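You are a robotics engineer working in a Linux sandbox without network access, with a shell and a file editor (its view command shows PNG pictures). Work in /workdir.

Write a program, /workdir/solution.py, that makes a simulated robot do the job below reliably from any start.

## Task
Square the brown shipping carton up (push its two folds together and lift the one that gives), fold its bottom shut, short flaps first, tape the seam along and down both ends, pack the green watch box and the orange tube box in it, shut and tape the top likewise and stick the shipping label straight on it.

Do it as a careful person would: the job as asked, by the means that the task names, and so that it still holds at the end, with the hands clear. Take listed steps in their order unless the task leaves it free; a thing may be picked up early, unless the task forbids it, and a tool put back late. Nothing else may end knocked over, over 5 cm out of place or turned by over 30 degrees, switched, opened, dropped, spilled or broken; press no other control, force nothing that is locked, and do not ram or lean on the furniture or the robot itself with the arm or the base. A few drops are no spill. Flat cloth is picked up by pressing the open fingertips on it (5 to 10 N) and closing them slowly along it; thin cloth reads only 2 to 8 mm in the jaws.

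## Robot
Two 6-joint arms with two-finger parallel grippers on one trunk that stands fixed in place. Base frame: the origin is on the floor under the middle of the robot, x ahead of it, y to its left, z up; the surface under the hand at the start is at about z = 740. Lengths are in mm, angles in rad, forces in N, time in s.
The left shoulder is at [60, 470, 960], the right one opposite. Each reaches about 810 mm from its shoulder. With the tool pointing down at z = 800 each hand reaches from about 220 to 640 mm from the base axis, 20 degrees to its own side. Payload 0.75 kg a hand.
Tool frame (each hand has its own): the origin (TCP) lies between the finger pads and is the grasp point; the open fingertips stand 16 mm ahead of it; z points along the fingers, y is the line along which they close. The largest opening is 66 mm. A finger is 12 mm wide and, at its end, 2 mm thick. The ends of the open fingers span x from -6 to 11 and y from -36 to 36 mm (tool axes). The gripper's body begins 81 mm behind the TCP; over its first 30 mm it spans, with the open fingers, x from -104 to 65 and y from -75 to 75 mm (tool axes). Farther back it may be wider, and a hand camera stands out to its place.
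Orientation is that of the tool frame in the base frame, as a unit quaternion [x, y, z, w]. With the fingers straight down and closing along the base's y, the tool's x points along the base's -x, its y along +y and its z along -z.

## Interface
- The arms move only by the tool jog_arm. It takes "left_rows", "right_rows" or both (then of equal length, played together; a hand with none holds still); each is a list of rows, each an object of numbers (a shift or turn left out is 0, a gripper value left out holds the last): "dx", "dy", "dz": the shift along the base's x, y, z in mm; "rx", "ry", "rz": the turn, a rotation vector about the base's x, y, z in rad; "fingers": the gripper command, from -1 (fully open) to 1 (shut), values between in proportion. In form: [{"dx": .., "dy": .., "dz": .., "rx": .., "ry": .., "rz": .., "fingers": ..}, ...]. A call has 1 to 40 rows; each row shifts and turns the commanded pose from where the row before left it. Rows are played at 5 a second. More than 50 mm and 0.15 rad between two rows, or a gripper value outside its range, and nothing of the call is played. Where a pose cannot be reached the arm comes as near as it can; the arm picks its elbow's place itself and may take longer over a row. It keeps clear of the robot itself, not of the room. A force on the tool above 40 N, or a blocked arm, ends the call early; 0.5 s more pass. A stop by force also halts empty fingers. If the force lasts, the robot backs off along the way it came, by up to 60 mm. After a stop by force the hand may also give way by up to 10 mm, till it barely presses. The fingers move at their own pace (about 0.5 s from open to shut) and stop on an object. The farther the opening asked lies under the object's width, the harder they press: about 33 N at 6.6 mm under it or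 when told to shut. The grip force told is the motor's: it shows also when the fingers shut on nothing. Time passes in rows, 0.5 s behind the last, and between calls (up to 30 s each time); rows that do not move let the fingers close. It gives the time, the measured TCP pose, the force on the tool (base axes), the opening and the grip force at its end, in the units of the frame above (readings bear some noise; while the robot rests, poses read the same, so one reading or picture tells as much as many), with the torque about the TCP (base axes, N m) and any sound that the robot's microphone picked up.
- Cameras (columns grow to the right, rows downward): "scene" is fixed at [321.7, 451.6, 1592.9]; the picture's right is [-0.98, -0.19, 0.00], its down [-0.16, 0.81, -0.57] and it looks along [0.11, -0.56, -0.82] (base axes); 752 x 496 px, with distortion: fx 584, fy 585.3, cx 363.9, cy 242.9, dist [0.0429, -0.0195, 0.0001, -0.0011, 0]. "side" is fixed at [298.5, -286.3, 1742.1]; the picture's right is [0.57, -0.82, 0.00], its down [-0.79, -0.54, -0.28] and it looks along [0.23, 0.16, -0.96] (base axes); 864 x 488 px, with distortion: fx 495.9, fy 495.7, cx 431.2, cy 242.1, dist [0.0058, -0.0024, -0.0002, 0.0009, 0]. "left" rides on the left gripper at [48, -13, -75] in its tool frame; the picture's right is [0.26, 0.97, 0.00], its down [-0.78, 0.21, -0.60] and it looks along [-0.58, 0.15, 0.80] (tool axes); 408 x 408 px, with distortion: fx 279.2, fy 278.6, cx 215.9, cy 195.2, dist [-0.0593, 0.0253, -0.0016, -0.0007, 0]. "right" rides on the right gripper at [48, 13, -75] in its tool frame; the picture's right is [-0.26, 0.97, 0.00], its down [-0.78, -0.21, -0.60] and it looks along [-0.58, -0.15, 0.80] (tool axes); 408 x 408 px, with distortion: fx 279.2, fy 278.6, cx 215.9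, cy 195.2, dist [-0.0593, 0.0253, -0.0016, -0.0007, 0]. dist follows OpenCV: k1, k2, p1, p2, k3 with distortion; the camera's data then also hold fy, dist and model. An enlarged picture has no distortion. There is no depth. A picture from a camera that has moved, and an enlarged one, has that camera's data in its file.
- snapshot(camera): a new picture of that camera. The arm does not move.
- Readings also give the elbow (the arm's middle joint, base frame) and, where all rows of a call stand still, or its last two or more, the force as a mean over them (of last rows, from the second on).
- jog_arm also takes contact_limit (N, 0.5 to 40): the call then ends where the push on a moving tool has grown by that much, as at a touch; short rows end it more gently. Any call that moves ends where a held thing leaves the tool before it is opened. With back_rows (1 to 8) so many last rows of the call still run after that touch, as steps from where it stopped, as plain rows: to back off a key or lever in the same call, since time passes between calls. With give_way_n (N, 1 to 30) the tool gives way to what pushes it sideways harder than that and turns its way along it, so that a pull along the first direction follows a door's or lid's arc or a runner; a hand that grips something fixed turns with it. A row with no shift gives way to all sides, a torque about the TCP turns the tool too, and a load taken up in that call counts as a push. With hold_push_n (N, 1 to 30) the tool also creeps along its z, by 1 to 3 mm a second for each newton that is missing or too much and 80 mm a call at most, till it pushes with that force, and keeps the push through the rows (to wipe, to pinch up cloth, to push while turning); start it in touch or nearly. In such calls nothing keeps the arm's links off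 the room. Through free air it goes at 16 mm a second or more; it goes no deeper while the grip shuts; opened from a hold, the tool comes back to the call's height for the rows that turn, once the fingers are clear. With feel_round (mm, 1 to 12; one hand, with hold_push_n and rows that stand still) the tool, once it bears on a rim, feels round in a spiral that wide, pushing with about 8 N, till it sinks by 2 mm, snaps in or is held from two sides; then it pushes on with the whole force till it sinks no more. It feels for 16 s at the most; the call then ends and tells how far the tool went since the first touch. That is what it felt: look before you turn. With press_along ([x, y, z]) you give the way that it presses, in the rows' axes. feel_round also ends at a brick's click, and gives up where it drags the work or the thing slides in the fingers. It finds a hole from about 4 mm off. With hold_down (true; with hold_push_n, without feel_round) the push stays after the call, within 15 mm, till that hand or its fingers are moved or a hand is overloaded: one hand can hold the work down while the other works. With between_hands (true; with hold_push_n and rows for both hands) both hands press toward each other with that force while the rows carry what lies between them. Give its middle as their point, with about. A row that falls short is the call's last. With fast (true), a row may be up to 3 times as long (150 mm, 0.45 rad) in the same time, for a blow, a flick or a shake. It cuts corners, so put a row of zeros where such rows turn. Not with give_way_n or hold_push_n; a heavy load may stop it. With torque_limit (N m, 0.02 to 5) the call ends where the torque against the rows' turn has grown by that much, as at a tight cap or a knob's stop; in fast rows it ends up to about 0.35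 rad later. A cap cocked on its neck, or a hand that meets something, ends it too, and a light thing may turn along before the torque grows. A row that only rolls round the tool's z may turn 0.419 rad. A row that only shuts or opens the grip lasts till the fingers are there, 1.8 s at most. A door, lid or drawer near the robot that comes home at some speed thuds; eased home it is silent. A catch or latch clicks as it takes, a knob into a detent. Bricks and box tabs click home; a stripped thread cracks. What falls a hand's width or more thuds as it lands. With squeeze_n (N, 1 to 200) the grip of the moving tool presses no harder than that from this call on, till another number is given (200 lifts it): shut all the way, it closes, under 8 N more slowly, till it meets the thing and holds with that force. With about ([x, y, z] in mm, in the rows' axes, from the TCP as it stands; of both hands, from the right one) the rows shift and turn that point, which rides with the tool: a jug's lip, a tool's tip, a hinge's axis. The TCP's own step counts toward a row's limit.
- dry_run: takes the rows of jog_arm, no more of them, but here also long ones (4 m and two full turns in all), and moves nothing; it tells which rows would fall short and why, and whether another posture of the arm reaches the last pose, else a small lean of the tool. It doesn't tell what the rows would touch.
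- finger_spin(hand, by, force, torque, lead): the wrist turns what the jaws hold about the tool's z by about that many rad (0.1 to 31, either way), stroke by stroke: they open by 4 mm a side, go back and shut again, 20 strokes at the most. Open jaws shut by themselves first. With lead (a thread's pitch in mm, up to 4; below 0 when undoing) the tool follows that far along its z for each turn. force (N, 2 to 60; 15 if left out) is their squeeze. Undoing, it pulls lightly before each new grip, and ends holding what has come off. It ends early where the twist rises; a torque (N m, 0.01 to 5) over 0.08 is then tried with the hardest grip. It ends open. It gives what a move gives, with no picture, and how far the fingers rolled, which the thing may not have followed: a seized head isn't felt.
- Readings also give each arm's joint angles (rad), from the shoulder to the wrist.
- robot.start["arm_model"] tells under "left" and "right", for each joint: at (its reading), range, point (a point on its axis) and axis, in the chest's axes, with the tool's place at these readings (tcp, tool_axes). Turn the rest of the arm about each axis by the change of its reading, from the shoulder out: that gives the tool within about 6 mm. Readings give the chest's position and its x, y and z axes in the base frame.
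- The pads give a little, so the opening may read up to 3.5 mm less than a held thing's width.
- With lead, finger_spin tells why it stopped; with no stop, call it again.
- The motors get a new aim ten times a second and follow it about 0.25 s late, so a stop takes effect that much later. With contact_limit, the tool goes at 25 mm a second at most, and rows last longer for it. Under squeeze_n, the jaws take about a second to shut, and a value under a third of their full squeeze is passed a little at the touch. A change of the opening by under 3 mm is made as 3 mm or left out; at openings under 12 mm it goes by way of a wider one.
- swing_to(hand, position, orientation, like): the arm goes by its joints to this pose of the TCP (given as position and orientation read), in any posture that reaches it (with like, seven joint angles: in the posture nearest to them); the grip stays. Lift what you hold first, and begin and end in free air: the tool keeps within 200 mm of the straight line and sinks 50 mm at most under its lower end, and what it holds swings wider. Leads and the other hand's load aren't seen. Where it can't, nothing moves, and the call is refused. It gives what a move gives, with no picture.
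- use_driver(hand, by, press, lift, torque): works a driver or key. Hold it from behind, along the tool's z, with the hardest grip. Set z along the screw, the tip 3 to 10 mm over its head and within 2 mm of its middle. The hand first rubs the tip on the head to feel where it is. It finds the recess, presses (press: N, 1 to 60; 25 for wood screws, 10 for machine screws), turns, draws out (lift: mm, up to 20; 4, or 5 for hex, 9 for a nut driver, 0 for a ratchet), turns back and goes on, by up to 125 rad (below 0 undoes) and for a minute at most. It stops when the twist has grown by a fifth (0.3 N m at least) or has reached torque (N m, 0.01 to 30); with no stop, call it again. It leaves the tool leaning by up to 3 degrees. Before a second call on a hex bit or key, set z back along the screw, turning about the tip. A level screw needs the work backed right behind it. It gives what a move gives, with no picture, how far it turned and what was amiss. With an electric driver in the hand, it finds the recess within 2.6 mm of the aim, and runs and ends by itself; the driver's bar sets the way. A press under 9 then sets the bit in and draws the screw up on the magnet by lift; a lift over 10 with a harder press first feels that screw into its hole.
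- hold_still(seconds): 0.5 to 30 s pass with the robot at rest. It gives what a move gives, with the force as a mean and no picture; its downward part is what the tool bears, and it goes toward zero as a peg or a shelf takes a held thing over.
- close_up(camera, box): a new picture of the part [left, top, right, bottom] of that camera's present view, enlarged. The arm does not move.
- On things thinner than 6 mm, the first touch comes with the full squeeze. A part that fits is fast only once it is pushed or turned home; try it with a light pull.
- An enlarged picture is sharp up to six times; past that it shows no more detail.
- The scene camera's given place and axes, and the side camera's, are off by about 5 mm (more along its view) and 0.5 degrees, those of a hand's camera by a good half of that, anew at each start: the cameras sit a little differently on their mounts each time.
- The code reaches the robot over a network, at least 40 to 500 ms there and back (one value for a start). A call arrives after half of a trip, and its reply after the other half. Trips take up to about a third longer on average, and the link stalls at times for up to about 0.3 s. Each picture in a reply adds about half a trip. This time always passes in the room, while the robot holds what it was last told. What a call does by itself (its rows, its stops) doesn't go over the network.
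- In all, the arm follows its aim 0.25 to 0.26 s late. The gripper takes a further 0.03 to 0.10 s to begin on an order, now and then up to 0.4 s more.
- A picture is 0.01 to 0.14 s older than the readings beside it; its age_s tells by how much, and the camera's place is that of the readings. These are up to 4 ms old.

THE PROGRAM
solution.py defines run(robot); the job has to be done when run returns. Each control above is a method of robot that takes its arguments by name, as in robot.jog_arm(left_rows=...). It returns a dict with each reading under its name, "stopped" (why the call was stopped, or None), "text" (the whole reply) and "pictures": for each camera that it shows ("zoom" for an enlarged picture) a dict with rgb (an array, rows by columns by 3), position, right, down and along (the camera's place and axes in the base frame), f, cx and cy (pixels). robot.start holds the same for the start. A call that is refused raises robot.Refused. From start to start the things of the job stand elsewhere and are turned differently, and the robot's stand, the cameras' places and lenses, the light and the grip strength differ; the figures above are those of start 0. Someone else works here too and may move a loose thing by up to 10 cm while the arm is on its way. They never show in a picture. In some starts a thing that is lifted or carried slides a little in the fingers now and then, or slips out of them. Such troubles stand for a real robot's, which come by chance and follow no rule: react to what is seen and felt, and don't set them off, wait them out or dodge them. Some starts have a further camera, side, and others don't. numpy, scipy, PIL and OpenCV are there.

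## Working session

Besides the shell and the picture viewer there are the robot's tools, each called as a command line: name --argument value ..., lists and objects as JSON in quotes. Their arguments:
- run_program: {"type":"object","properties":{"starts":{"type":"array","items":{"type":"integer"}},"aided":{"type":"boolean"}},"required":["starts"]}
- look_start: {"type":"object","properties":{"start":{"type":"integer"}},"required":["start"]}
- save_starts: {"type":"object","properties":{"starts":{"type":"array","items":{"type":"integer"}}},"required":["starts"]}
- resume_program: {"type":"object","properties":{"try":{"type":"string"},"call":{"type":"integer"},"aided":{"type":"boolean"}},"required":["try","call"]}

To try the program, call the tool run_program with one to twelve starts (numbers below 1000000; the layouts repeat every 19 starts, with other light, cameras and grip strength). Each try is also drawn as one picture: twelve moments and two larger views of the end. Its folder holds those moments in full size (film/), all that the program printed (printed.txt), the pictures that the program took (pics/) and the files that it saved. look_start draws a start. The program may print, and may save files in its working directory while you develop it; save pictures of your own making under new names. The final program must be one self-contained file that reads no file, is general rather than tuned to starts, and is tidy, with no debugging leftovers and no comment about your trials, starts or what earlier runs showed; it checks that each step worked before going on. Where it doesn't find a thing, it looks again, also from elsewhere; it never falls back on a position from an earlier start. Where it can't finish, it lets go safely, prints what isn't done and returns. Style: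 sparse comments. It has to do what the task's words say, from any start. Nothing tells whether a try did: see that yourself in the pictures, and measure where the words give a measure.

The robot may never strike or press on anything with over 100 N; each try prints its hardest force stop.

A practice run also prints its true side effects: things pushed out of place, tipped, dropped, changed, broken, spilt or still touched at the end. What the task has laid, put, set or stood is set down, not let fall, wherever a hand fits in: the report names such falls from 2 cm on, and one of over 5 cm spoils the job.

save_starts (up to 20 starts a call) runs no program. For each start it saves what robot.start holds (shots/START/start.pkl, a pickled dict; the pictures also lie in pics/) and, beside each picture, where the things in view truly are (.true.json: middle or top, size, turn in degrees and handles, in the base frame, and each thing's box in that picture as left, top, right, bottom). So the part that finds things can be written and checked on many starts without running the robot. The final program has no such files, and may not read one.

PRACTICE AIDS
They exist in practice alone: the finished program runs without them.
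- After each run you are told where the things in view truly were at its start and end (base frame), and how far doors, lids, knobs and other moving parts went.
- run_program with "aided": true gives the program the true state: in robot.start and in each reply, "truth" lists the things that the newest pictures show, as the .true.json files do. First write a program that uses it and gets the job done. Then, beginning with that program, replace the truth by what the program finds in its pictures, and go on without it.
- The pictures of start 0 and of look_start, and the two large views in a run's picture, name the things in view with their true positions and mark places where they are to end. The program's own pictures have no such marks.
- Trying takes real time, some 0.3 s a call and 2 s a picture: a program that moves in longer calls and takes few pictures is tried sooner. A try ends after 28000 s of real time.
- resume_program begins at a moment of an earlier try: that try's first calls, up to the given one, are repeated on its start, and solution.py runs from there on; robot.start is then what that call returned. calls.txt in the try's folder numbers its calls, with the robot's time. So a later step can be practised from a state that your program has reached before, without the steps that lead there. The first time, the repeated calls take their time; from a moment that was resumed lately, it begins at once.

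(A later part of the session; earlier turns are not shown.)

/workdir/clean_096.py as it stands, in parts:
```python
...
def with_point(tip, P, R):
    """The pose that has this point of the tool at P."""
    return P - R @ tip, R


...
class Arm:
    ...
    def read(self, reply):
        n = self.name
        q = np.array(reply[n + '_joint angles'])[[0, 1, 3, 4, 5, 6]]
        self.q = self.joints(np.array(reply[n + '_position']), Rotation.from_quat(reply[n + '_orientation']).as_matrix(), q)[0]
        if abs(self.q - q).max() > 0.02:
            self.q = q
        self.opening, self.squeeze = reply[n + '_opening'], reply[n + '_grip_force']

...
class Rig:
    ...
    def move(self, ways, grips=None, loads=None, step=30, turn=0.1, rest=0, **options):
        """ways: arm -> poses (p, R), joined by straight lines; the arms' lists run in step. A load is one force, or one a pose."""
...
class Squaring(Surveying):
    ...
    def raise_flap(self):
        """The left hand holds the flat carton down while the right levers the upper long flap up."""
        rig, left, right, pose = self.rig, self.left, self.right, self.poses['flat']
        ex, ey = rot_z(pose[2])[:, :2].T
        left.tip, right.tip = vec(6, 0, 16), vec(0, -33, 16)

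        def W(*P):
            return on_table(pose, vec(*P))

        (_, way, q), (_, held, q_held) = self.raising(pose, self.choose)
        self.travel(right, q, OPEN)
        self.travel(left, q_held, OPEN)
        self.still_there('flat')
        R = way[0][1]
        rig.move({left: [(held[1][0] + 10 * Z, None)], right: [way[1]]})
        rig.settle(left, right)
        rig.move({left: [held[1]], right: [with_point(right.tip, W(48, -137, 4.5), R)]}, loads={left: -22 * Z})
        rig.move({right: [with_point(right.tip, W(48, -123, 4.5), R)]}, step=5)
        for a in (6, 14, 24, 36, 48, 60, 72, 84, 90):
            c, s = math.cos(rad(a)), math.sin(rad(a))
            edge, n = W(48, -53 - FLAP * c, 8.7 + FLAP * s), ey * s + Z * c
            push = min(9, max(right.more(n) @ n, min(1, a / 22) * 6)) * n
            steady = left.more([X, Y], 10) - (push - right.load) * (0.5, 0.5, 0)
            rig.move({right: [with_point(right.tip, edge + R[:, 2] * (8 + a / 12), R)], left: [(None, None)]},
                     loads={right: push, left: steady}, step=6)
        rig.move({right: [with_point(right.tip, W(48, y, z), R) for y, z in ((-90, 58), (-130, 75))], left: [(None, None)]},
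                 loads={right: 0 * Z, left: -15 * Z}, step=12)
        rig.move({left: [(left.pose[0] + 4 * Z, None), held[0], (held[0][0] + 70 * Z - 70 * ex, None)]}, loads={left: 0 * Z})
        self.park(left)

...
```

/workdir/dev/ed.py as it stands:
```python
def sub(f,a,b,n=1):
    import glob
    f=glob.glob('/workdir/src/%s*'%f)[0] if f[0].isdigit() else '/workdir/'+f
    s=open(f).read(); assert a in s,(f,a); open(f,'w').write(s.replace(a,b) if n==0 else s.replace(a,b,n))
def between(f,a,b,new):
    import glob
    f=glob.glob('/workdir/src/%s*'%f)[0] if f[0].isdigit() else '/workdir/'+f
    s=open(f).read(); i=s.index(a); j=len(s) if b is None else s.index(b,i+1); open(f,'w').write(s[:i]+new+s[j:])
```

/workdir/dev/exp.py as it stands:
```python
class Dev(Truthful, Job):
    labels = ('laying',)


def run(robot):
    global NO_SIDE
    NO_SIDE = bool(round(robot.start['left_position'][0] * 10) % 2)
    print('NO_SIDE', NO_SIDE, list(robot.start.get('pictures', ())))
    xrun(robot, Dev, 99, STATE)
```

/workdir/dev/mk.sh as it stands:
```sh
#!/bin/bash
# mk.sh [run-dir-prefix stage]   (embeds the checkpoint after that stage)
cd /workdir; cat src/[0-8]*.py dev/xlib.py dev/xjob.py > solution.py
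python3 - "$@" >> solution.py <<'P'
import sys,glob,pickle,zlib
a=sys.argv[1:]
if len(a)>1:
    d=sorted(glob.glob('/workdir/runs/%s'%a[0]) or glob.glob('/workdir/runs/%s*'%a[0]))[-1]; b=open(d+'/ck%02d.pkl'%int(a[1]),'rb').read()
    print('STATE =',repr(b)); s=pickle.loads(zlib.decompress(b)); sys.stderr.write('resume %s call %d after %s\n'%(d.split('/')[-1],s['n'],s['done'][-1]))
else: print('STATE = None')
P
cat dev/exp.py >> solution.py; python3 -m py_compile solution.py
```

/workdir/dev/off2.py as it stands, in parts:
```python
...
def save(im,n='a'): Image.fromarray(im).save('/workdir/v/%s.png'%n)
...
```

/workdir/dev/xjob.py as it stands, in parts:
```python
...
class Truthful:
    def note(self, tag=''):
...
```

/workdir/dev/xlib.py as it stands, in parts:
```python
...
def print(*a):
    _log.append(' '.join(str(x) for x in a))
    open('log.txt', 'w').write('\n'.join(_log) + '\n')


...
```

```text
truly, at the end (base frame, mm): brown shipping carton middle [366.0, -112.0, 795.0], turned -1.0 degrees; green watch box middle [364.0, -173.0, 768.0], turned -106.0 degrees; brown shipping carton inside top [365.0, -189.0, 748.0], turned -1.0 degrees; orange tube box middle [364.0, -182.0, 808.0], turned 88.0 degrees; shipping label middle [361.0, -150.0, 851.0], turned -89.0 degrees; brown shipping carton left top flap middle [297.0, -188.0, 844.0], turned to 89.9 degrees (shut 90.0, open 0.0); brown shipping carton back top flap middle [365.0, -227.0, 848.0], turned to 90.2 degrees (shut 90.0, open 0.0); brown shipping carton front top flap middle [365.0, -150.0, 848.0], turned to 89.6 degrees (shut 90.0, open 0.0); brown shipping carton back wall middle [365.0, -265.0, 795.0], turned to 90.3 degrees (shut 90.0, open 0.0); brown shipping carton left wall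 middle [258.0, -188.0, 795.0], turned to 89.7 degrees (shut 90.0, open 0.0); brown shipping carton right top flap middle [434.0, -189.0, 844.0], turned to 89.9 degrees (shut 90.0, open 0.0); brown shipping carton left bottom flap middle [297.0, -188.0, 745.0], turned to 89.7 degrees (shut 90.0, open 0.0); brown shipping carton back bottom flap middle [365.0, -227.0, 742.0], turned to 90.0 degrees (shut 90.0, open 0.0); brown shipping carton right wall middle [472.0, -190.0, 795.0], turned to 89.7 degrees (shut 90.0, open 0.0); brown shipping carton front bottom flap middle [365.0, -150.0, 742.0], turned to 90.0 degrees (shut 90.0, open 0.0)
truly, parts that move: brown shipping carton back wall turns from 90 (shut) to 0 (open) degrees: 178 at the start, 45 to 178 on the way, 90.3 at the end; brown shipping carton back top flap turns from 90 (shut) to 0 (open) degrees: 0 at the start, -74.7 to 90.5 on the way, 90.2 at the end; brown shipping carton right wall turns from 90 (shut) to 0 (open) degrees: 2 at the start, 2 to 135 on the way, 89.7 at the end; brown shipping carton right top flap turns from 90 (shut) to 0 (open) degrees: -0 at the start, -0 to 165.8 on the way, 89.9 at the end; brown shipping carton left wall turns from 90 (shut) to 0 (open) degrees: 2 at the start, 2 to 135 on the way, 89.7 at the end; brown shipping carton back bottom flap turns from 90 (shut) to 0 (open) degrees: 0 at the start, -72.3 to 90.4 on the way, 90 at the end; brown shipping carton right bottom flap turns from 90 (shut) to 0 (open) degrees: -0 at the start, -0.1 to 166.1 on the way, 89.7 at the end; brown shipping carton left bottom flap turns from 90 (shut) to 0 (open) degrees: 0 at the start, 0 to 164.4 on the way, 89.7 at the end
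The carton is packed, taped and labelled.

start 119: the program ran to its end; ended at 1591 s after 1118 calls; force stops 0; side effects: none; picture: runs/096_start119/film.png
truly, at the start (base frame, mm): brown shipping carton middle [378.0, -127.0, 742.0], turned -83.0 degrees; green watch box middle [333.0, 130.0, 768.0], turned -163.0 degrees; brown shipping carton inside top [331.0, -133.0, 818.0], turned -83.0 degrees; orange tube box middle [468.0, 262.0, 768.0], turned -81.0 degrees; shipping label middle [575.0, 116.0, 815.0], turned -83.0 degrees; brown shipping carton left bottom flap middle [287.0, -108.0, 748.0], turned to 0.0 degrees (shut 90.0, open 0.0); brown shipping carton front bottom flap middle [287.0, -138.0, 742.0], turned to 0.0 degrees (shut 90.0, open 0.0); brown shipping carton left wall middle [374.0, -97.0, 748.0], turned to 2.0 degrees (shut 90.0, open 0.0); brown shipping carton back bottom flap middle [304.0, -287.0, 751.0], turned to 0.0 degrees (shut 90.0, open 0.0); brown shipping carton back wall middle [395.0, -276.0, 751.0], turned to 178.0 degrees (shut 90.0, open 0.0); order board middle [396.0, 208.0, 744.0], turned -105.0 degrees; brown shipping carton left top flap middle [461.0, -87.0, 748.0], turned to 0.0 degrees (shut 90.0, open 0.0); brown shipping carton front top flap middle [468.0, -117.0, 742.0], turned to 0.0 degrees (shut 90.0, open 0.0); brown shipping carton back top flap middle [486.0, -266.0, 751.0], turned to 0.0 degrees (shut 90.0, open 0.0); label feeder middle [601.0, 119.0, 777.0], turned -83.0 degrees
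truly, at the end (base frame, mm): brown shipping carton middle [362.0, -19.0, 795.0], turned -2.0 degrees; green watch box middle [361.0, -109.0, 764.0], turned -91.0 degrees; brown shipping carton inside top [360.0, -96.0, 748.0], turned -2.0 degrees; orange tube box middle [361.0, -102.0, 804.0], turned 90.0 degrees; shipping label middle [361.0, -60.0, 850.0], turned -91.0 degrees; brown shipping carton back top flap middle [365.0, -135.0, 848.0], turned to 90.2 degrees (shut 90.0, open 0.0); brown shipping carton back wall middle [364.0, -173.0, 795.0], turned to 92.3 degrees (shut 90.0, open 0.0); red tape gun middle [426.0, -496.0, 769.0], turned 11.0 degrees; brown shipping carton left top flap middle [294.0, -93.0, 844.0], turned to 90.0 degrees (shut 90.0, open 0.0); brown shipping carton right top flap middle [432.0, -99.0, 844.0], turned to 90.9 degrees (shut 90.0, open 0.0); brown shipping carton front top flap middle [361.0, -57.0, 848.0], turned to 90.4 degrees (shut 90.0, open 0.0); brown shipping carton left wall middle [256.0, -93.0, 795.0], turned to 87.7 degrees (shut 90.0, open 0.0); brown shipping carton back bottom flap middle [365.0, -135.0, 742.0], turned to 90.0 degrees (shut 90.0, open 0.0); brown shipping carton right wall middle [470.0, -99.0, 795.0], turned to 87.7 degrees (shut 90.0, open 0.0); brown shipping carton left bottom flap middle [294.0, -93.0, 745.0], turned to 89.7 degrees (shut 90.0, open 0.0)
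truly, parts that move: brown shipping carton left bottom flap turns from 90 (shut) to 0 (open) degrees: 0 at the start, -0.2 to 166.4 on the way, 89.7 at the end; brown shipping carton front bottom flap turns from 90 (shut) to 0 (open) degrees: 0 at the start, -9.1 to 90.4 on the way, 90 at the end; brown shipping carton left wall turns from 90 (shut) to 0 (open) degrees: 2 at the start, 2 to 135 on the way, 87.7 at the end; brown shipping carton back bottom flap turns from 90 (shut) to 0 (open) degrees: 0 at the start, -91 to 90.4 on the way, 90 at the end; brown shipping carton back wall turns from 90 (shut) to 0 (open) degrees: 178 at the start, 45 to 178 on the way, 92.3 at the end; brown shipping carton left top flap turns from 90 (shut) to 0 (open) degrees: 0 at the start, 0 to 168.7 on the way, 90 at the end; brown shipping carton front top flap turns from 90 (shut) to 0 (open) degrees: 0 at the start, -68 to 90.4 on the way, 90.4 at the end; brown shipping carton back top flap turns from 90 (shut) to 0 (open) degrees: 0 at the start, -72.9 to 90.4 on the way, 90.2 at the end
Trying again to fold the long flaps of the bottom and tape them: the tape does not run all along the seam.
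Trying again to fold the long flaps of the bottom and tape them: the tape does not run all along the seam.
The carton is packed, taped and labelled.
```

```bash
cd /workdir && ls runs/096_start117 runs/096_start117/film && ls runs/096_start117/pics | wc -l && ls runs/096_start117/pics | tail -5 && head -5 runs/096_start117/calls.txt | cut -c1-250; grep -n -i "stop\|thud\|slip\|left the" runs/096_start117/calls.txt runs/096_start114/calls.txt | cut -c1-260 | head -30
```

```text
runs/096_start117:
calls.txt
film
film.png
pics
printed.txt
solution.py

runs/096_start117/film:
00_0s.png
01_54s.png
02_105s.png
03_159s.png
04_257s.png
05_408s.png
06_624s.png
07_813s.png
08_1004s.png
09_1176s.png
10_1451s.png
11_1749s.png
796
996_right.png
998_zoom.json
998_zoom.png
999_zoom.json
999_zoom.png
1 2.9 s jog_arm
2 7.4 s jog_arm
3 7.7 s snapshot
4 8.2 s snapshot
5 9.1 s close_up
```

View /workdir/runs/096_start117/film.png

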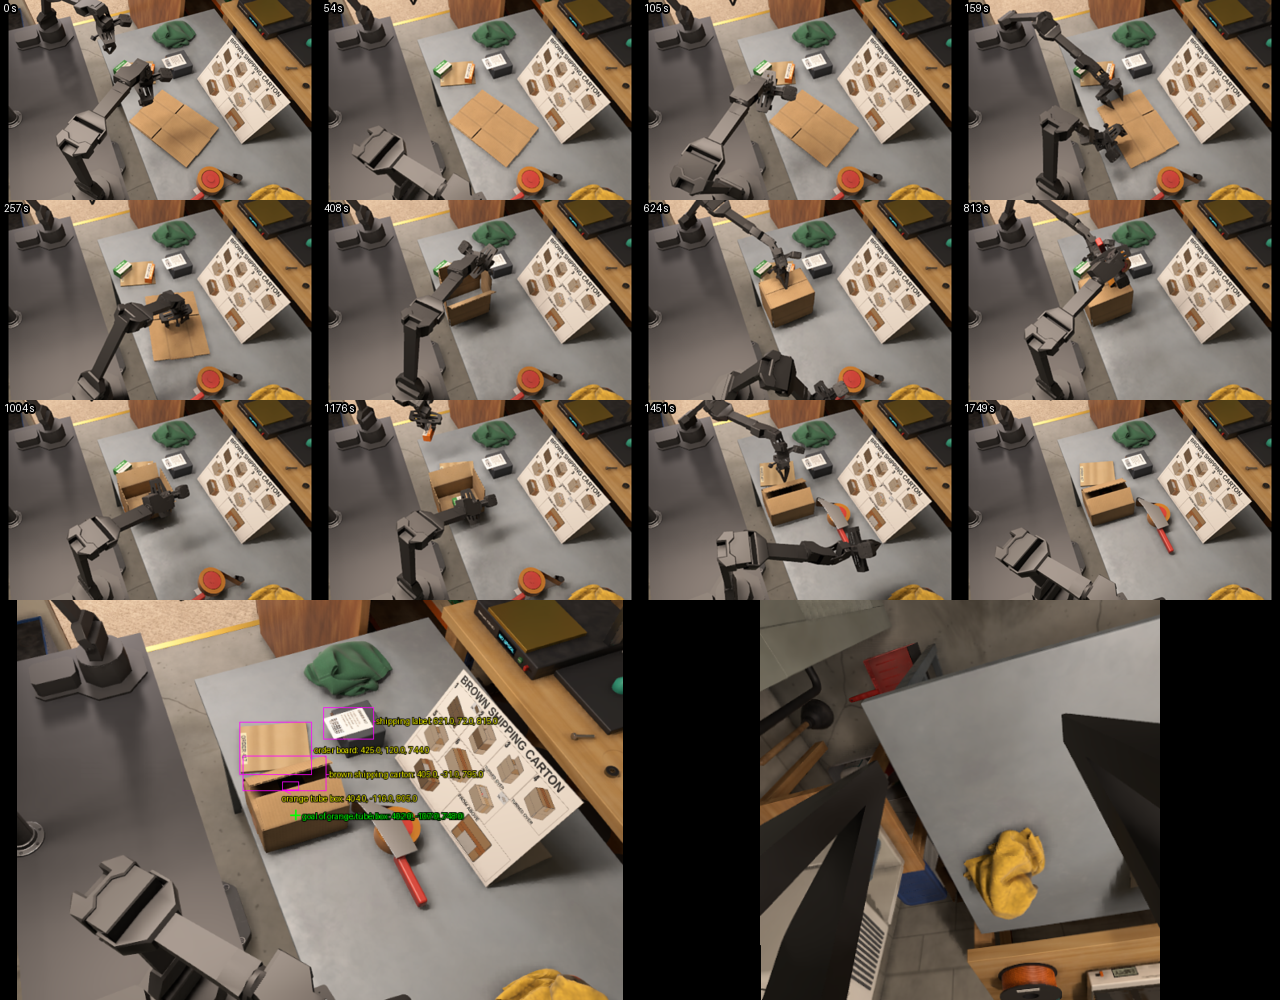

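```bash
cd /workdir && cat dev/legs.py; python3 - <<'E'
from PIL import Image,ImageDraw
import glob
print(Image.open('runs/096_start110/film/'+sorted(__import__('os').listdir('runs/096_start110/film'))[-1]).size)
S=[110,111,112,113,114,115,116,118,119]
W=Image.new('RGB',(1500,1200))
for i,s in enumerate(S):
    f=sorted(glob.glob('runs/096_start%d/film/*'%s))[-1]; im=Image.open(f).convert('RGB'); im=im.resize((500,int(500*im.size[1]/im.size[0])))
    ImageDraw.Draw(im).text((5,5),str(s),fill='yellow'); W.paste(im,(i%3*500,i//3*400))
W.save('v/a.png')
E
ls runs/096_start110/pics | tail -24; cat runs/096_start110/pics/$(ls runs/096_start110/pics | grep json | tail -1)
```

```text
exec(open('/workdir/dev/off2.py').read())
import glob
ims=[]
for r in sorted(glob.glob('/workdir/runs/%s*'%sys.argv[1])):
    best=None
    for f in sorted(glob.glob(r+'/d*_carton.pkl')):
        d=pickle.load(open(f,'rb')); t=d['true']
        if t and d['arm'] and t['p'][2]<870:
            box=Carton(**t); P=box.at(-108.5,0,-53)
            for i,v in enumerate(d['views']):
                w=unit(v['cam']['pos']-P)@-box.R[:,0]/norm(v['cam']['pos']-P)**0.3
                if best is None or w>best[0]: best=w,f,i,box
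    if best:
        w,f,i,box=best; v=undump(f)['views'][i]
        im=rect(v.cam,box.at(-108.5,0,0),-box.R[:,1],Z,(-80,80),(-115,10),s=2,grid=0)
        cv2.putText(im,r.split('start')[1],(5,20),0,0.7,(255,255,0),2); ims.append(im)
save(tile(ims,4,320,250))
(640, 400)
803_right.json
803_right.png
805_zoom.json
805_zoom.png
806_zoom.json
806_zoom.png
808_zoom.json
808_zoom.png
809_zoom.json
809_zoom.png
810_left.json
810_left.png
821_zoom.json
821_zoom.png
822_zoom.json
822_zoom.png
823_right.json
823_right.png
852_zoom.json
852_zoom.png
853_zoom.json
853_zoom.png
854_right.json
854_right.png
{"position": [306.8, -54.4, 1154.0], "right": [-0.1726, -0.9824, 0.0718], "down": [-0.9739, 0.1593, -0.1618], "along": [0.1475, -0.0978, -0.9842], "f": 279.2, "cx": 215.9, "cy": 195.2, "fy": 278.6, "dist": [-0.0593, 0.0253, -0.0016, -0.0007, 0], "model": "radial", "age_s": 0.048}
```

View /workdir/v/a.png

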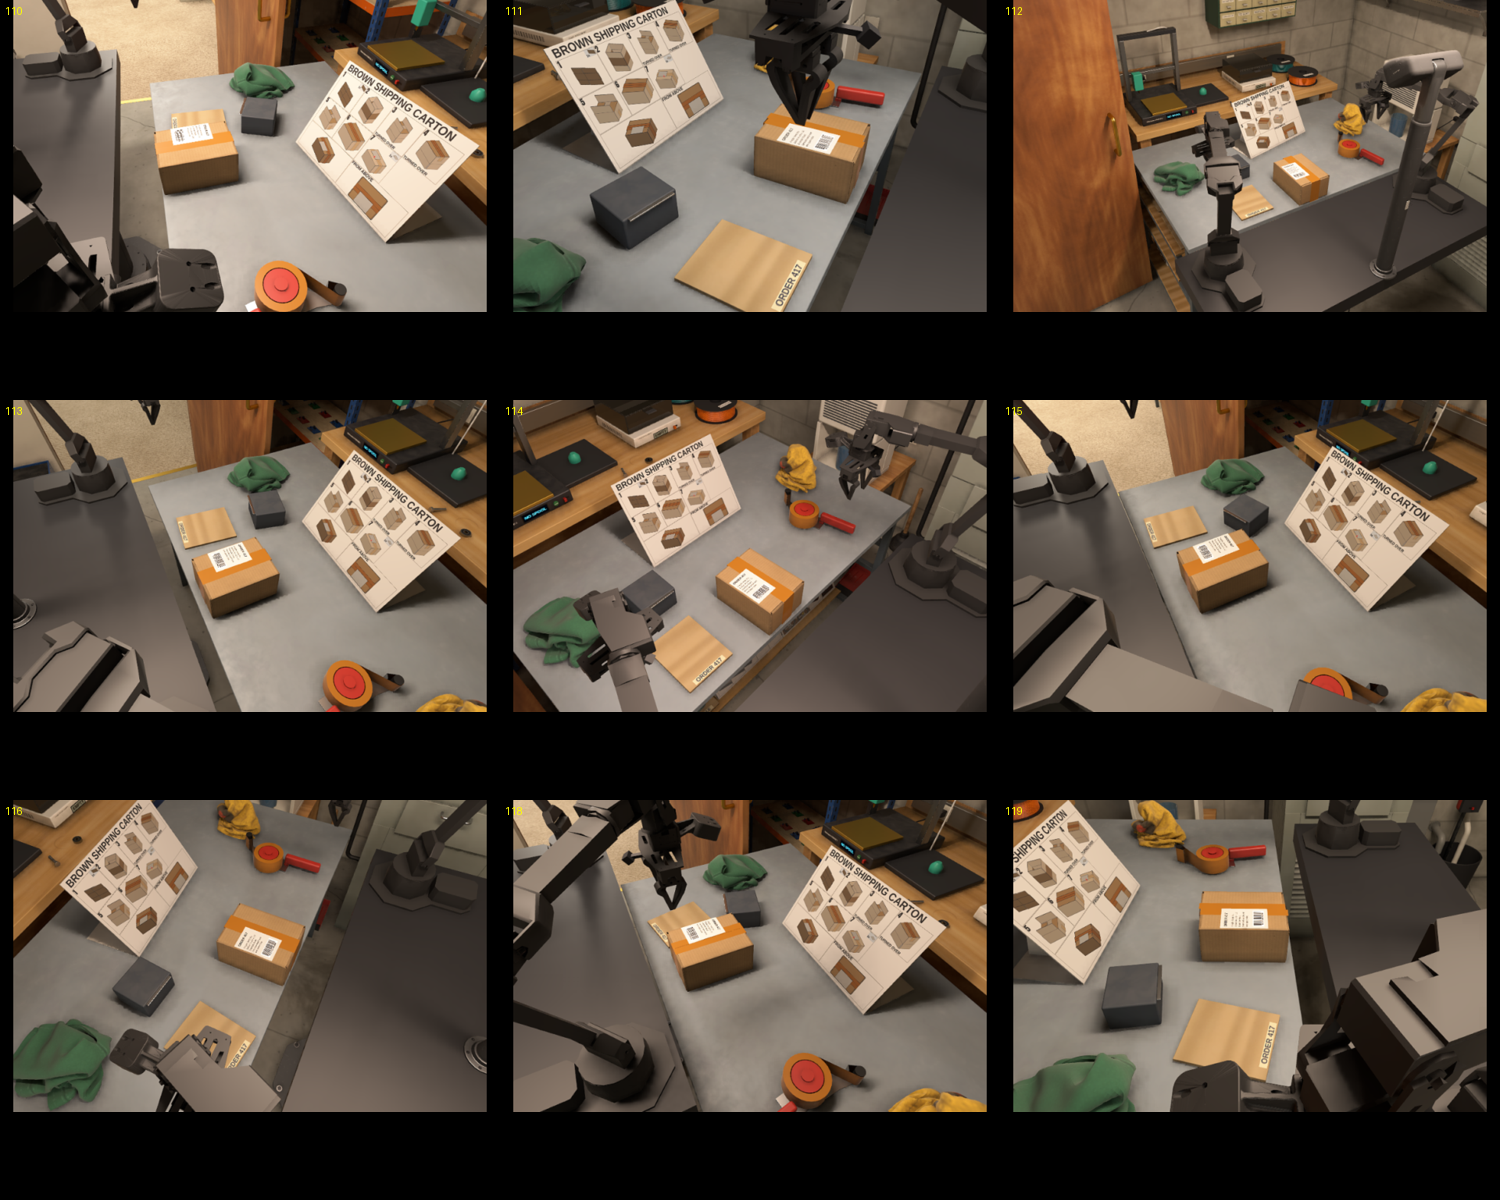

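```bash
cd /workdir; cp dev/exp_normal.py dev/exp.py; cat dev/exp.py; dev/mk.sh; cat dev/xlib.py | head -120
```

```text
class Dev(Truthful, Job):
    labels = ('laying',)


def run(robot):
    xrun(robot, Dev, 99, STATE)


import pickle, time, zlib
np.set_printoptions(precision=2, suppress=True, linewidth=200)
_log = []


def print(*a):
    _log.append(' '.join(str(x) for x in a))
    open('log.txt', 'w').write('\n'.join(_log) + '\n')


JOBS = []
TR, RAW, GAUGE = {}, {}, [np.zeros(3), 0.0]
_heard = Rig.heard


def gauged(t):
    R = rot_z(GAUGE[1]); t = dict(t)
    for k in ('centre', 'pivot'):
        if k in t: t[k] = R @ vec(*t[k]) + GAUGE[0]
    if 'handles' in t: t['handles'] = [R @ vec(*h) + GAUGE[0] for h in t['handles']]
    if 'axis' in t: t['axis'] = R @ vec(*t['axis'])
    if 'yaw' in t: t['yaw'] = t['yaw'] + math.degrees(GAUGE[1])
    return t


def heard(self, r):
    for t in (r.get('truth') or []):
        n = t['name'].replace('brown shipping ', ''); RAW[n] = t; TR[n] = gauged(t)
    for k, n in NAMES.items():
        job = JOBS and JOBS[0]
        if job and k in job.things and k in job.poses and n in TR and any(t['name'] == n for t in r.get('truth') or []):
            d = true_pose(k)[:2] - job.poses[k][:2]
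            if norm(d) > 14 and (k, tuple(np.round(d / 10))) not in JOBS:
                JOBS.append((k, tuple(np.round(d / 10)))); print('  MOVED', k, np.round(d), 'yaw', round(TR[n]['yaw']), 'tilt', TR[n].get('tilt'), 'z', TR[n]['centre'][2], 't=%.0f' % getattr(self, 'last', {}).get('time_s', 0))
    if 'left_position' in r:
        self.last = r
        self.calls = getattr(self, 'calls', 0) + 1
        extra = [l for l in r['text'].split('\n') if not l.startswith(('left_', 'right_', 'chest', 'time_s', 'left joints', 'right joints', 'truth', 'stops so far'))]
        if any(extra) and self.calls > 1:
            print('  NOTE', ' / '.join(extra)[:200])
    return _heard(self, r)


Rig.heard = heard


def show(rig, arm, tag=''):
    p, R = arm.pose
    print(tag, arm.name[0], 't=%.0f' % rig.last['time_s'], p, 'lag', arm.goal[0] - p, 'a%.1f' % np.degrees(norm(unrot(R @ arm.goal[1].T))), 'F', arm.force, 'op', arm.opening)


def true_flat():
    if 'carton' not in TR:
        a = rad(TR['carton left wall']['yaw']) if 0 else math.atan2(*(TR['carton back wall']['centre'] - TR['carton left wall']['centre'])[1::-1])
        return vec(*(TR['carton left wall']['centre'][:2] + 105 * rot_z(a)[:2, 0]), a)
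    c = TR['carton']; a = rad(c['yaw'])
    return vec(c['centre'][0] + 75 * math.cos(a), c['centre'][1] + 75 * math.sin(a), a)


def ang(n):
    return TR['carton ' + n]['now']


QNEAR = vec(0.6, 0.4, 1.3, 0, 1.2, 0)


def angs():
    return ' '.join('%s=%.0f' % (''.join(w[0] for w in n.split()[1:]), t['now']) for n, t in sorted(TR.items()) if 'now' in t and (abs(t['now']) > 0.5 and 'back wall' not in n))



NAMES = {'green': 'green watch box', 'orange': 'orange tube box', 'gun': 'red tape gun', 'label': 'shipping label', 'board': 'order board', 'leaflet': 'carton leaflet'}


def true_pose(name):
    try:
        if name == 'flat': return true_flat()
        t = TR[NAMES[name]]
        return vec(*t['centre'][:2], rad(t['yaw'] + 90 * (name in ('label', 'board', 'leaflet'))))
    except KeyError:
        return None


def pack_views(views):
    return [dict(cam={k: v for k, v in v.cam.__dict__.items() if k not in ('rgb', 'given')}, png=cv2.imencode('.jpg', v.cam.rgb[..., ::-1], [1, 96])[1], free=np.packbits(v.free > 0), grey=v.grey) for v in views]
```

View /workdir/runs/096_start114/film.png

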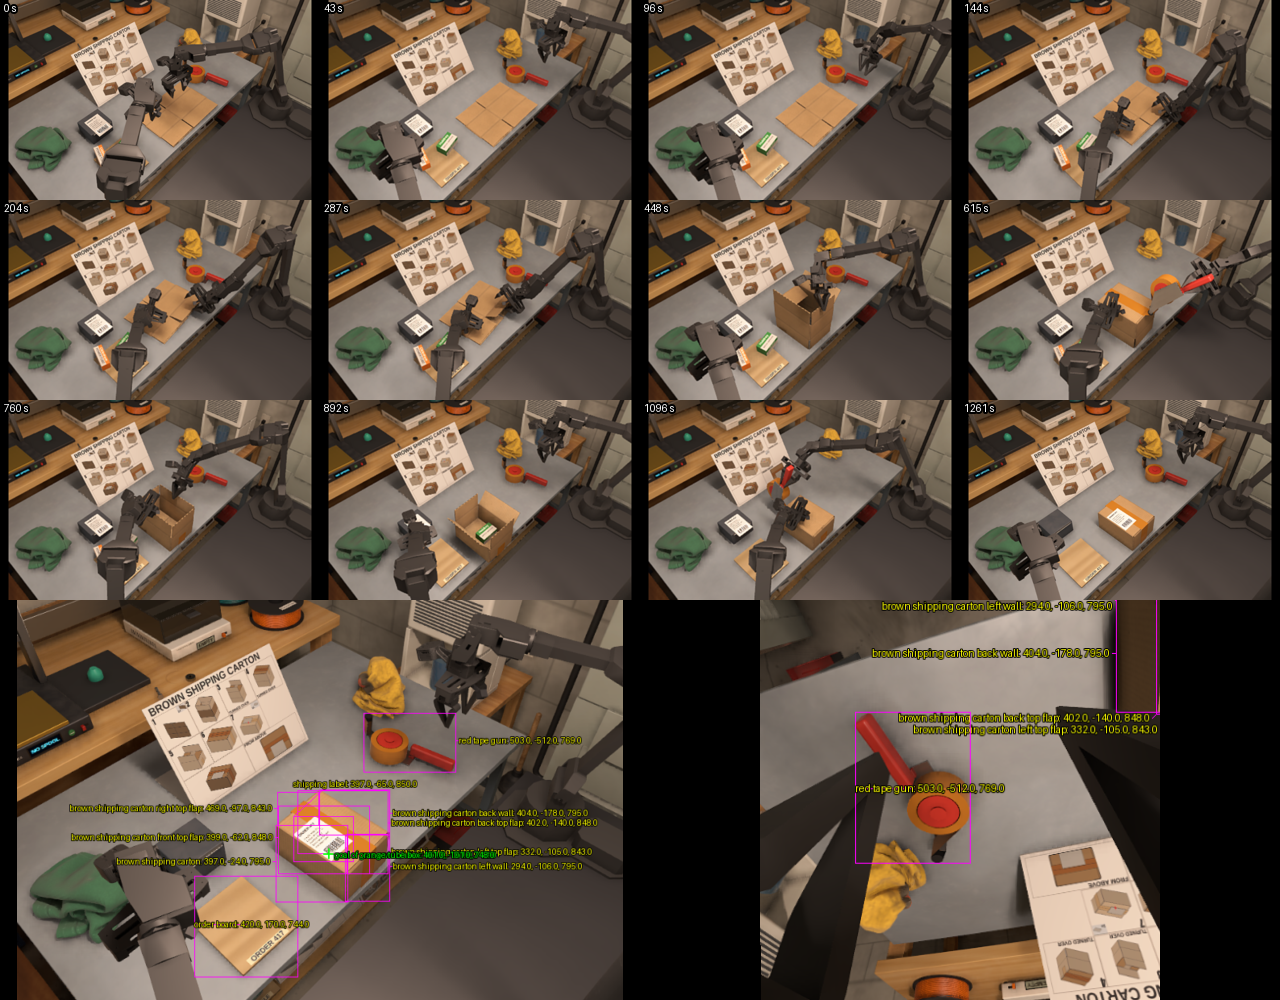

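```bash
cd /workdir && sed -n 1,77p dev/xjob.py; sed -n 120,160p dev/xlib.py; grep -B12 -A6 -i "force on" runs/091_start100/log.txt | cut -c1-220 | head -50
```

```text
class Counting:
    def __init__(self, robot, n=0):
        self.robot, self.n, self.start, self.Refused = robot, n, robot.start, robot.Refused

    def __getattr__(self, name):
        f = getattr(self.robot, name)
        def call(**k):
            self.n += 1
            return f(**k)
        return call


def tblock(t, grow=0):
    return block(vec(*t['centre']), rot_z(rad(t['yaw'])), vec(*t['size']) + grow)


class Truthful:
    def note(self, tag=''):
        c = self.true_carton(False)
        loc = (lambda a: (a.point - c.p) @ c.R) if c else (lambda a: a.point)
        if SIM: return
        print('%-10s t=%.0f' % (tag, self.rig.last['time_s']), *[v for a in (self.left, self.right) if not c or norm(loc(a)) < 330 for v in (a.name[0].upper(), np.round(loc(a)).astype(int), np.round(a.force).astype(int))], 'op %.1f %.1f' % (self.left.opening, self.right.opening),
              *((np.round(c.p).astype(int), 'yaw %.0f tilt %.0f skew %.0f' % (np.degrees(np.arctan2(c.R[1, 0], c.R[0, 0])), np.degrees(np.arccos(c.R[2, 2])), c.skew), np.round(np.nan_to_num(c.upper, nan=999)).astype(int), np.round(np.nan_to_num(c.lower, nan=999)).astype(int)) if c else (angs(), [TR['carton'].get(k) for k in ('centre', 'yaw', 'tilt')])))
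        if tag in ('gripped', 'lifted', 'low', 'set', 'packed') and c:
            print('      ', *[v for n in ('green watch box', 'orange tube box') if n in TR for v in (n[:5], np.round((vec(*TR[n]['centre']) - c.p) @ c.R), TR[n]['yaw'], TR[n]['tilt'])], 'op', self.left.opening, self.rig.last['left_grip_force'])
        if tag in getattr(self, 'labels', ()):
            arm = self.left
            self.rig.zoom('scene', self.carton.at(0, 30, 20), 130)
            t = TR.get('shipping label'); print('      label', t and {k: t[k] for k in ('centre', 'yaw', 'tilt', 'size', 'foot_top_z') if k in t}, t and c and np.round((vec(*t['centre']) - c.p) @ c.R), arm.opening)
        if tag in getattr(self, 'shots', ()):
            self.rig.look('scene')
        if tag in getattr(self, 'zooms', ()):
            for n in self.rig.fixed: self.rig.zoom(n, self.carton.p, 190)
        if self.right.weight[0] and 'handles' in TR.get('red tape gun', {}) and c:
            p, R = self.right.pose; G = R @ GUN_HOLD.T; t = TR['red tape gun']; c0 = vec(*t['centre'])
            turn = np.cross(unit(G @ vec(-93.4, -17, 0)), unit(vec(*t['handles'][0]) - c0)); roller = c0 + rot(turn) @ G @ ROLLER
            print('      roller', np.round((roller - c.p) @ c.R).astype(int), 'off in gun', np.round((roller - p - G @ (ROLLER - GUN_GRIP)) @ G).astype(int), 'turn', np.round(np.degrees(turn @ G), 1), 'T', np.round(self.rig.last['right_torque'], 1), 'gauge %.1f' % self.swivel)

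    def chosen(self, arm, way_for, best):
        print('  choose', arm.name, getattr(way_for, 'func', way_for).__name__, 'room %.1f' % best[0], tuple(getattr(o, '__name__', o) for o in best[1]), best[3])
        if best[0] < 8:
            things, how = self.asked; q = best[3]; T = things(*best[1]) if callable(things) else things
            for i, pose in enumerate(best[2]):
                q, room = arm.solve(*pose, q); parts = arm_solids(arm, q, np.broadcast_to(how.get('opening'), len(best[2]))[i]); k = how.get('skip', 0)
                g = gaps(parts[k:], T); h = gaps(parts[:-2], TRUNK) - 10; j = gaps(T, parts[k:]).argmin()
                if min(g.min(), h.min(), 150 * room, 150 * (abs(q[4]) - 0.25)) < best[0] + 4 or room < 0:
                    print('     pose', i, pose[0], 'q', q, 'room %.2f' % room, 'part', g.argmin() + k, 'gap %.1f' % g.min(), 'to', T[j, :8].mean(0), 'trunk', h.argmin(), '%.1f' % h.min())

    def choose(self, arm, way_for, options, things, least=2, **how):
        self.asked = things, how
        return super().choose(arm, way_for, options, things, least, **how)

    def true_carton(self, look=True):
        if SIM: return self.carton
        if look:
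            self.rig.look('scene')
        t = lambda n, k: vec(*TR['carton ' + n][k])
        try:
            f, b = vec(*TR['carton']['centre']), t('back wall', 'centre')
            down = unit(t('left wall', 'axis')); ex = unit(t('left wall', 'pivot') - t('back wall', 'pivot'))
        except KeyError:
            return None
        a = lambda n: TR.get('carton ' + n + ' flap', {}).get('now', np.nan)
        bottom, top = ([a(w + ' ' + e) for w in ('left', 'front', 'right', 'back')] for e in ('bottom', 'top'))
        if abs(down[2]) < 0.7: return None
        R = frame(down, np.cross(down, ex)); skew = 90 - ang('left wall')
        if down[2] < 0:
            R = R * (-1, 1, -1); skew = -skew
            bottom, top = [[v[2], v[1], v[0], v[3]] for v in (top, bottom)]
        return Carton((f + b) / 2 + 53 * R[:, 2], R, skew, bottom, top)

    def dump(self, tag, views, **more):
        self.dumps = getattr(self, 'dumps', 0) + 1
        if not SIM: pickle.dump(dict(views=pack_views(views), TR=TR, things=self.things, poses=self.poses, **more), open('d%03d_%s.pkl' % (self.dumps, tag), 'wb'))

  match leaflet [ 807 -169]   -8 views 8 clear 0.48 shown 3.7 like 0.51 err [0 0] 0
  edge 234.0
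== 1 square the carton t=113 calls 45 cpu 12
  match flat    [ 384 -203]  -83 views 3 clear 0.67 shown 2.9 like 0.99 err [0 0] 0
  flap 2 true -0.0
  planned (np.float64(7.662641453276478), array([ 440.  , -200.  ,   -1.47]))
  choose right rub room 12.0 (0, 180) [ 0.68  0.4   1.79  0.03  0.92 -0.99]
  match flat    [ 383 -203]  -83 views 2 clear 0.68 shown 1.5 like 1.00 err [0 0] -0
  match flat    [ 434 -200]  -80 views 3 clear 0.67 shown 2.9 like 1.00 err [0 1] 0
  choose right lever room 10.5 (52,) [ 0.91  0.08  2.57 -1.61  0.4  -2.44]
  choose left hold room 12.0 (-95, 52, 0.2) [ 1.02  0.9   1.1   0.2   0.48 -0.35]
  match flat    [ 434 -201]  -80 views 4 clear 0.67 shown 2.0 like 0.87 err [0 0] 0
  NOTE stopped in row 2 (right hand): the force on the tool passed its limit at 42 N (the readings are from after the stop); the commanded pose is now the measured one
  match flat    [ 457 -192]  -73 views 3 clear 0.60 shown 2.9 like 0.98 err [1 0] 1
  flap 36 true 34.7
  planned (15, array([ 455.  , -185.  ,   -1.47]))
  choose right rub room 12.0 (0, 180) [ 0.61  0.59  1.46  0.03  1.06 -1.26]
  match flat    [ 457 -191]  -73 views 2 clear 0.61 shown 1.6 like 0.98 err [1 1] 1
  match flat    [ 448 -181]  -70 views 3 clear 0.44 shown 2.9 like 0.96 err [1 0] -2
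```

```bash
cd /workdir && python3 - <<'E'
exec(open('dev/ed.py').read())
sub('60',"""loads={left: -22 * Z})
        rig.move({right: [with_point(right.tip, W(48, -123, 4.5), R)]}, step=5)
""","""loads={left: -22 * Z})
        self.note('held')
        rig.move({right: [with_point(right.tip, W(48, -123, 4.5), R)]}, step=5)
        self.note('under')
""")
sub('60',"""                     loads={right: push, left: steady}, step=6)
""","""                     loads={right: push, left: steady}, step=6)
            self.note('lever %d %s %s' % (a, np.round(push), np.round(right.lag)))
""")
sub('60',"""loads={right: 0 * Z, left: -15 * Z}, step=12)
""","""loads={right: 0 * Z, left: -15 * Z}, step=12)
        self.note('off')
""")
E
dev/mk.sh
```

```text
(no output)
```

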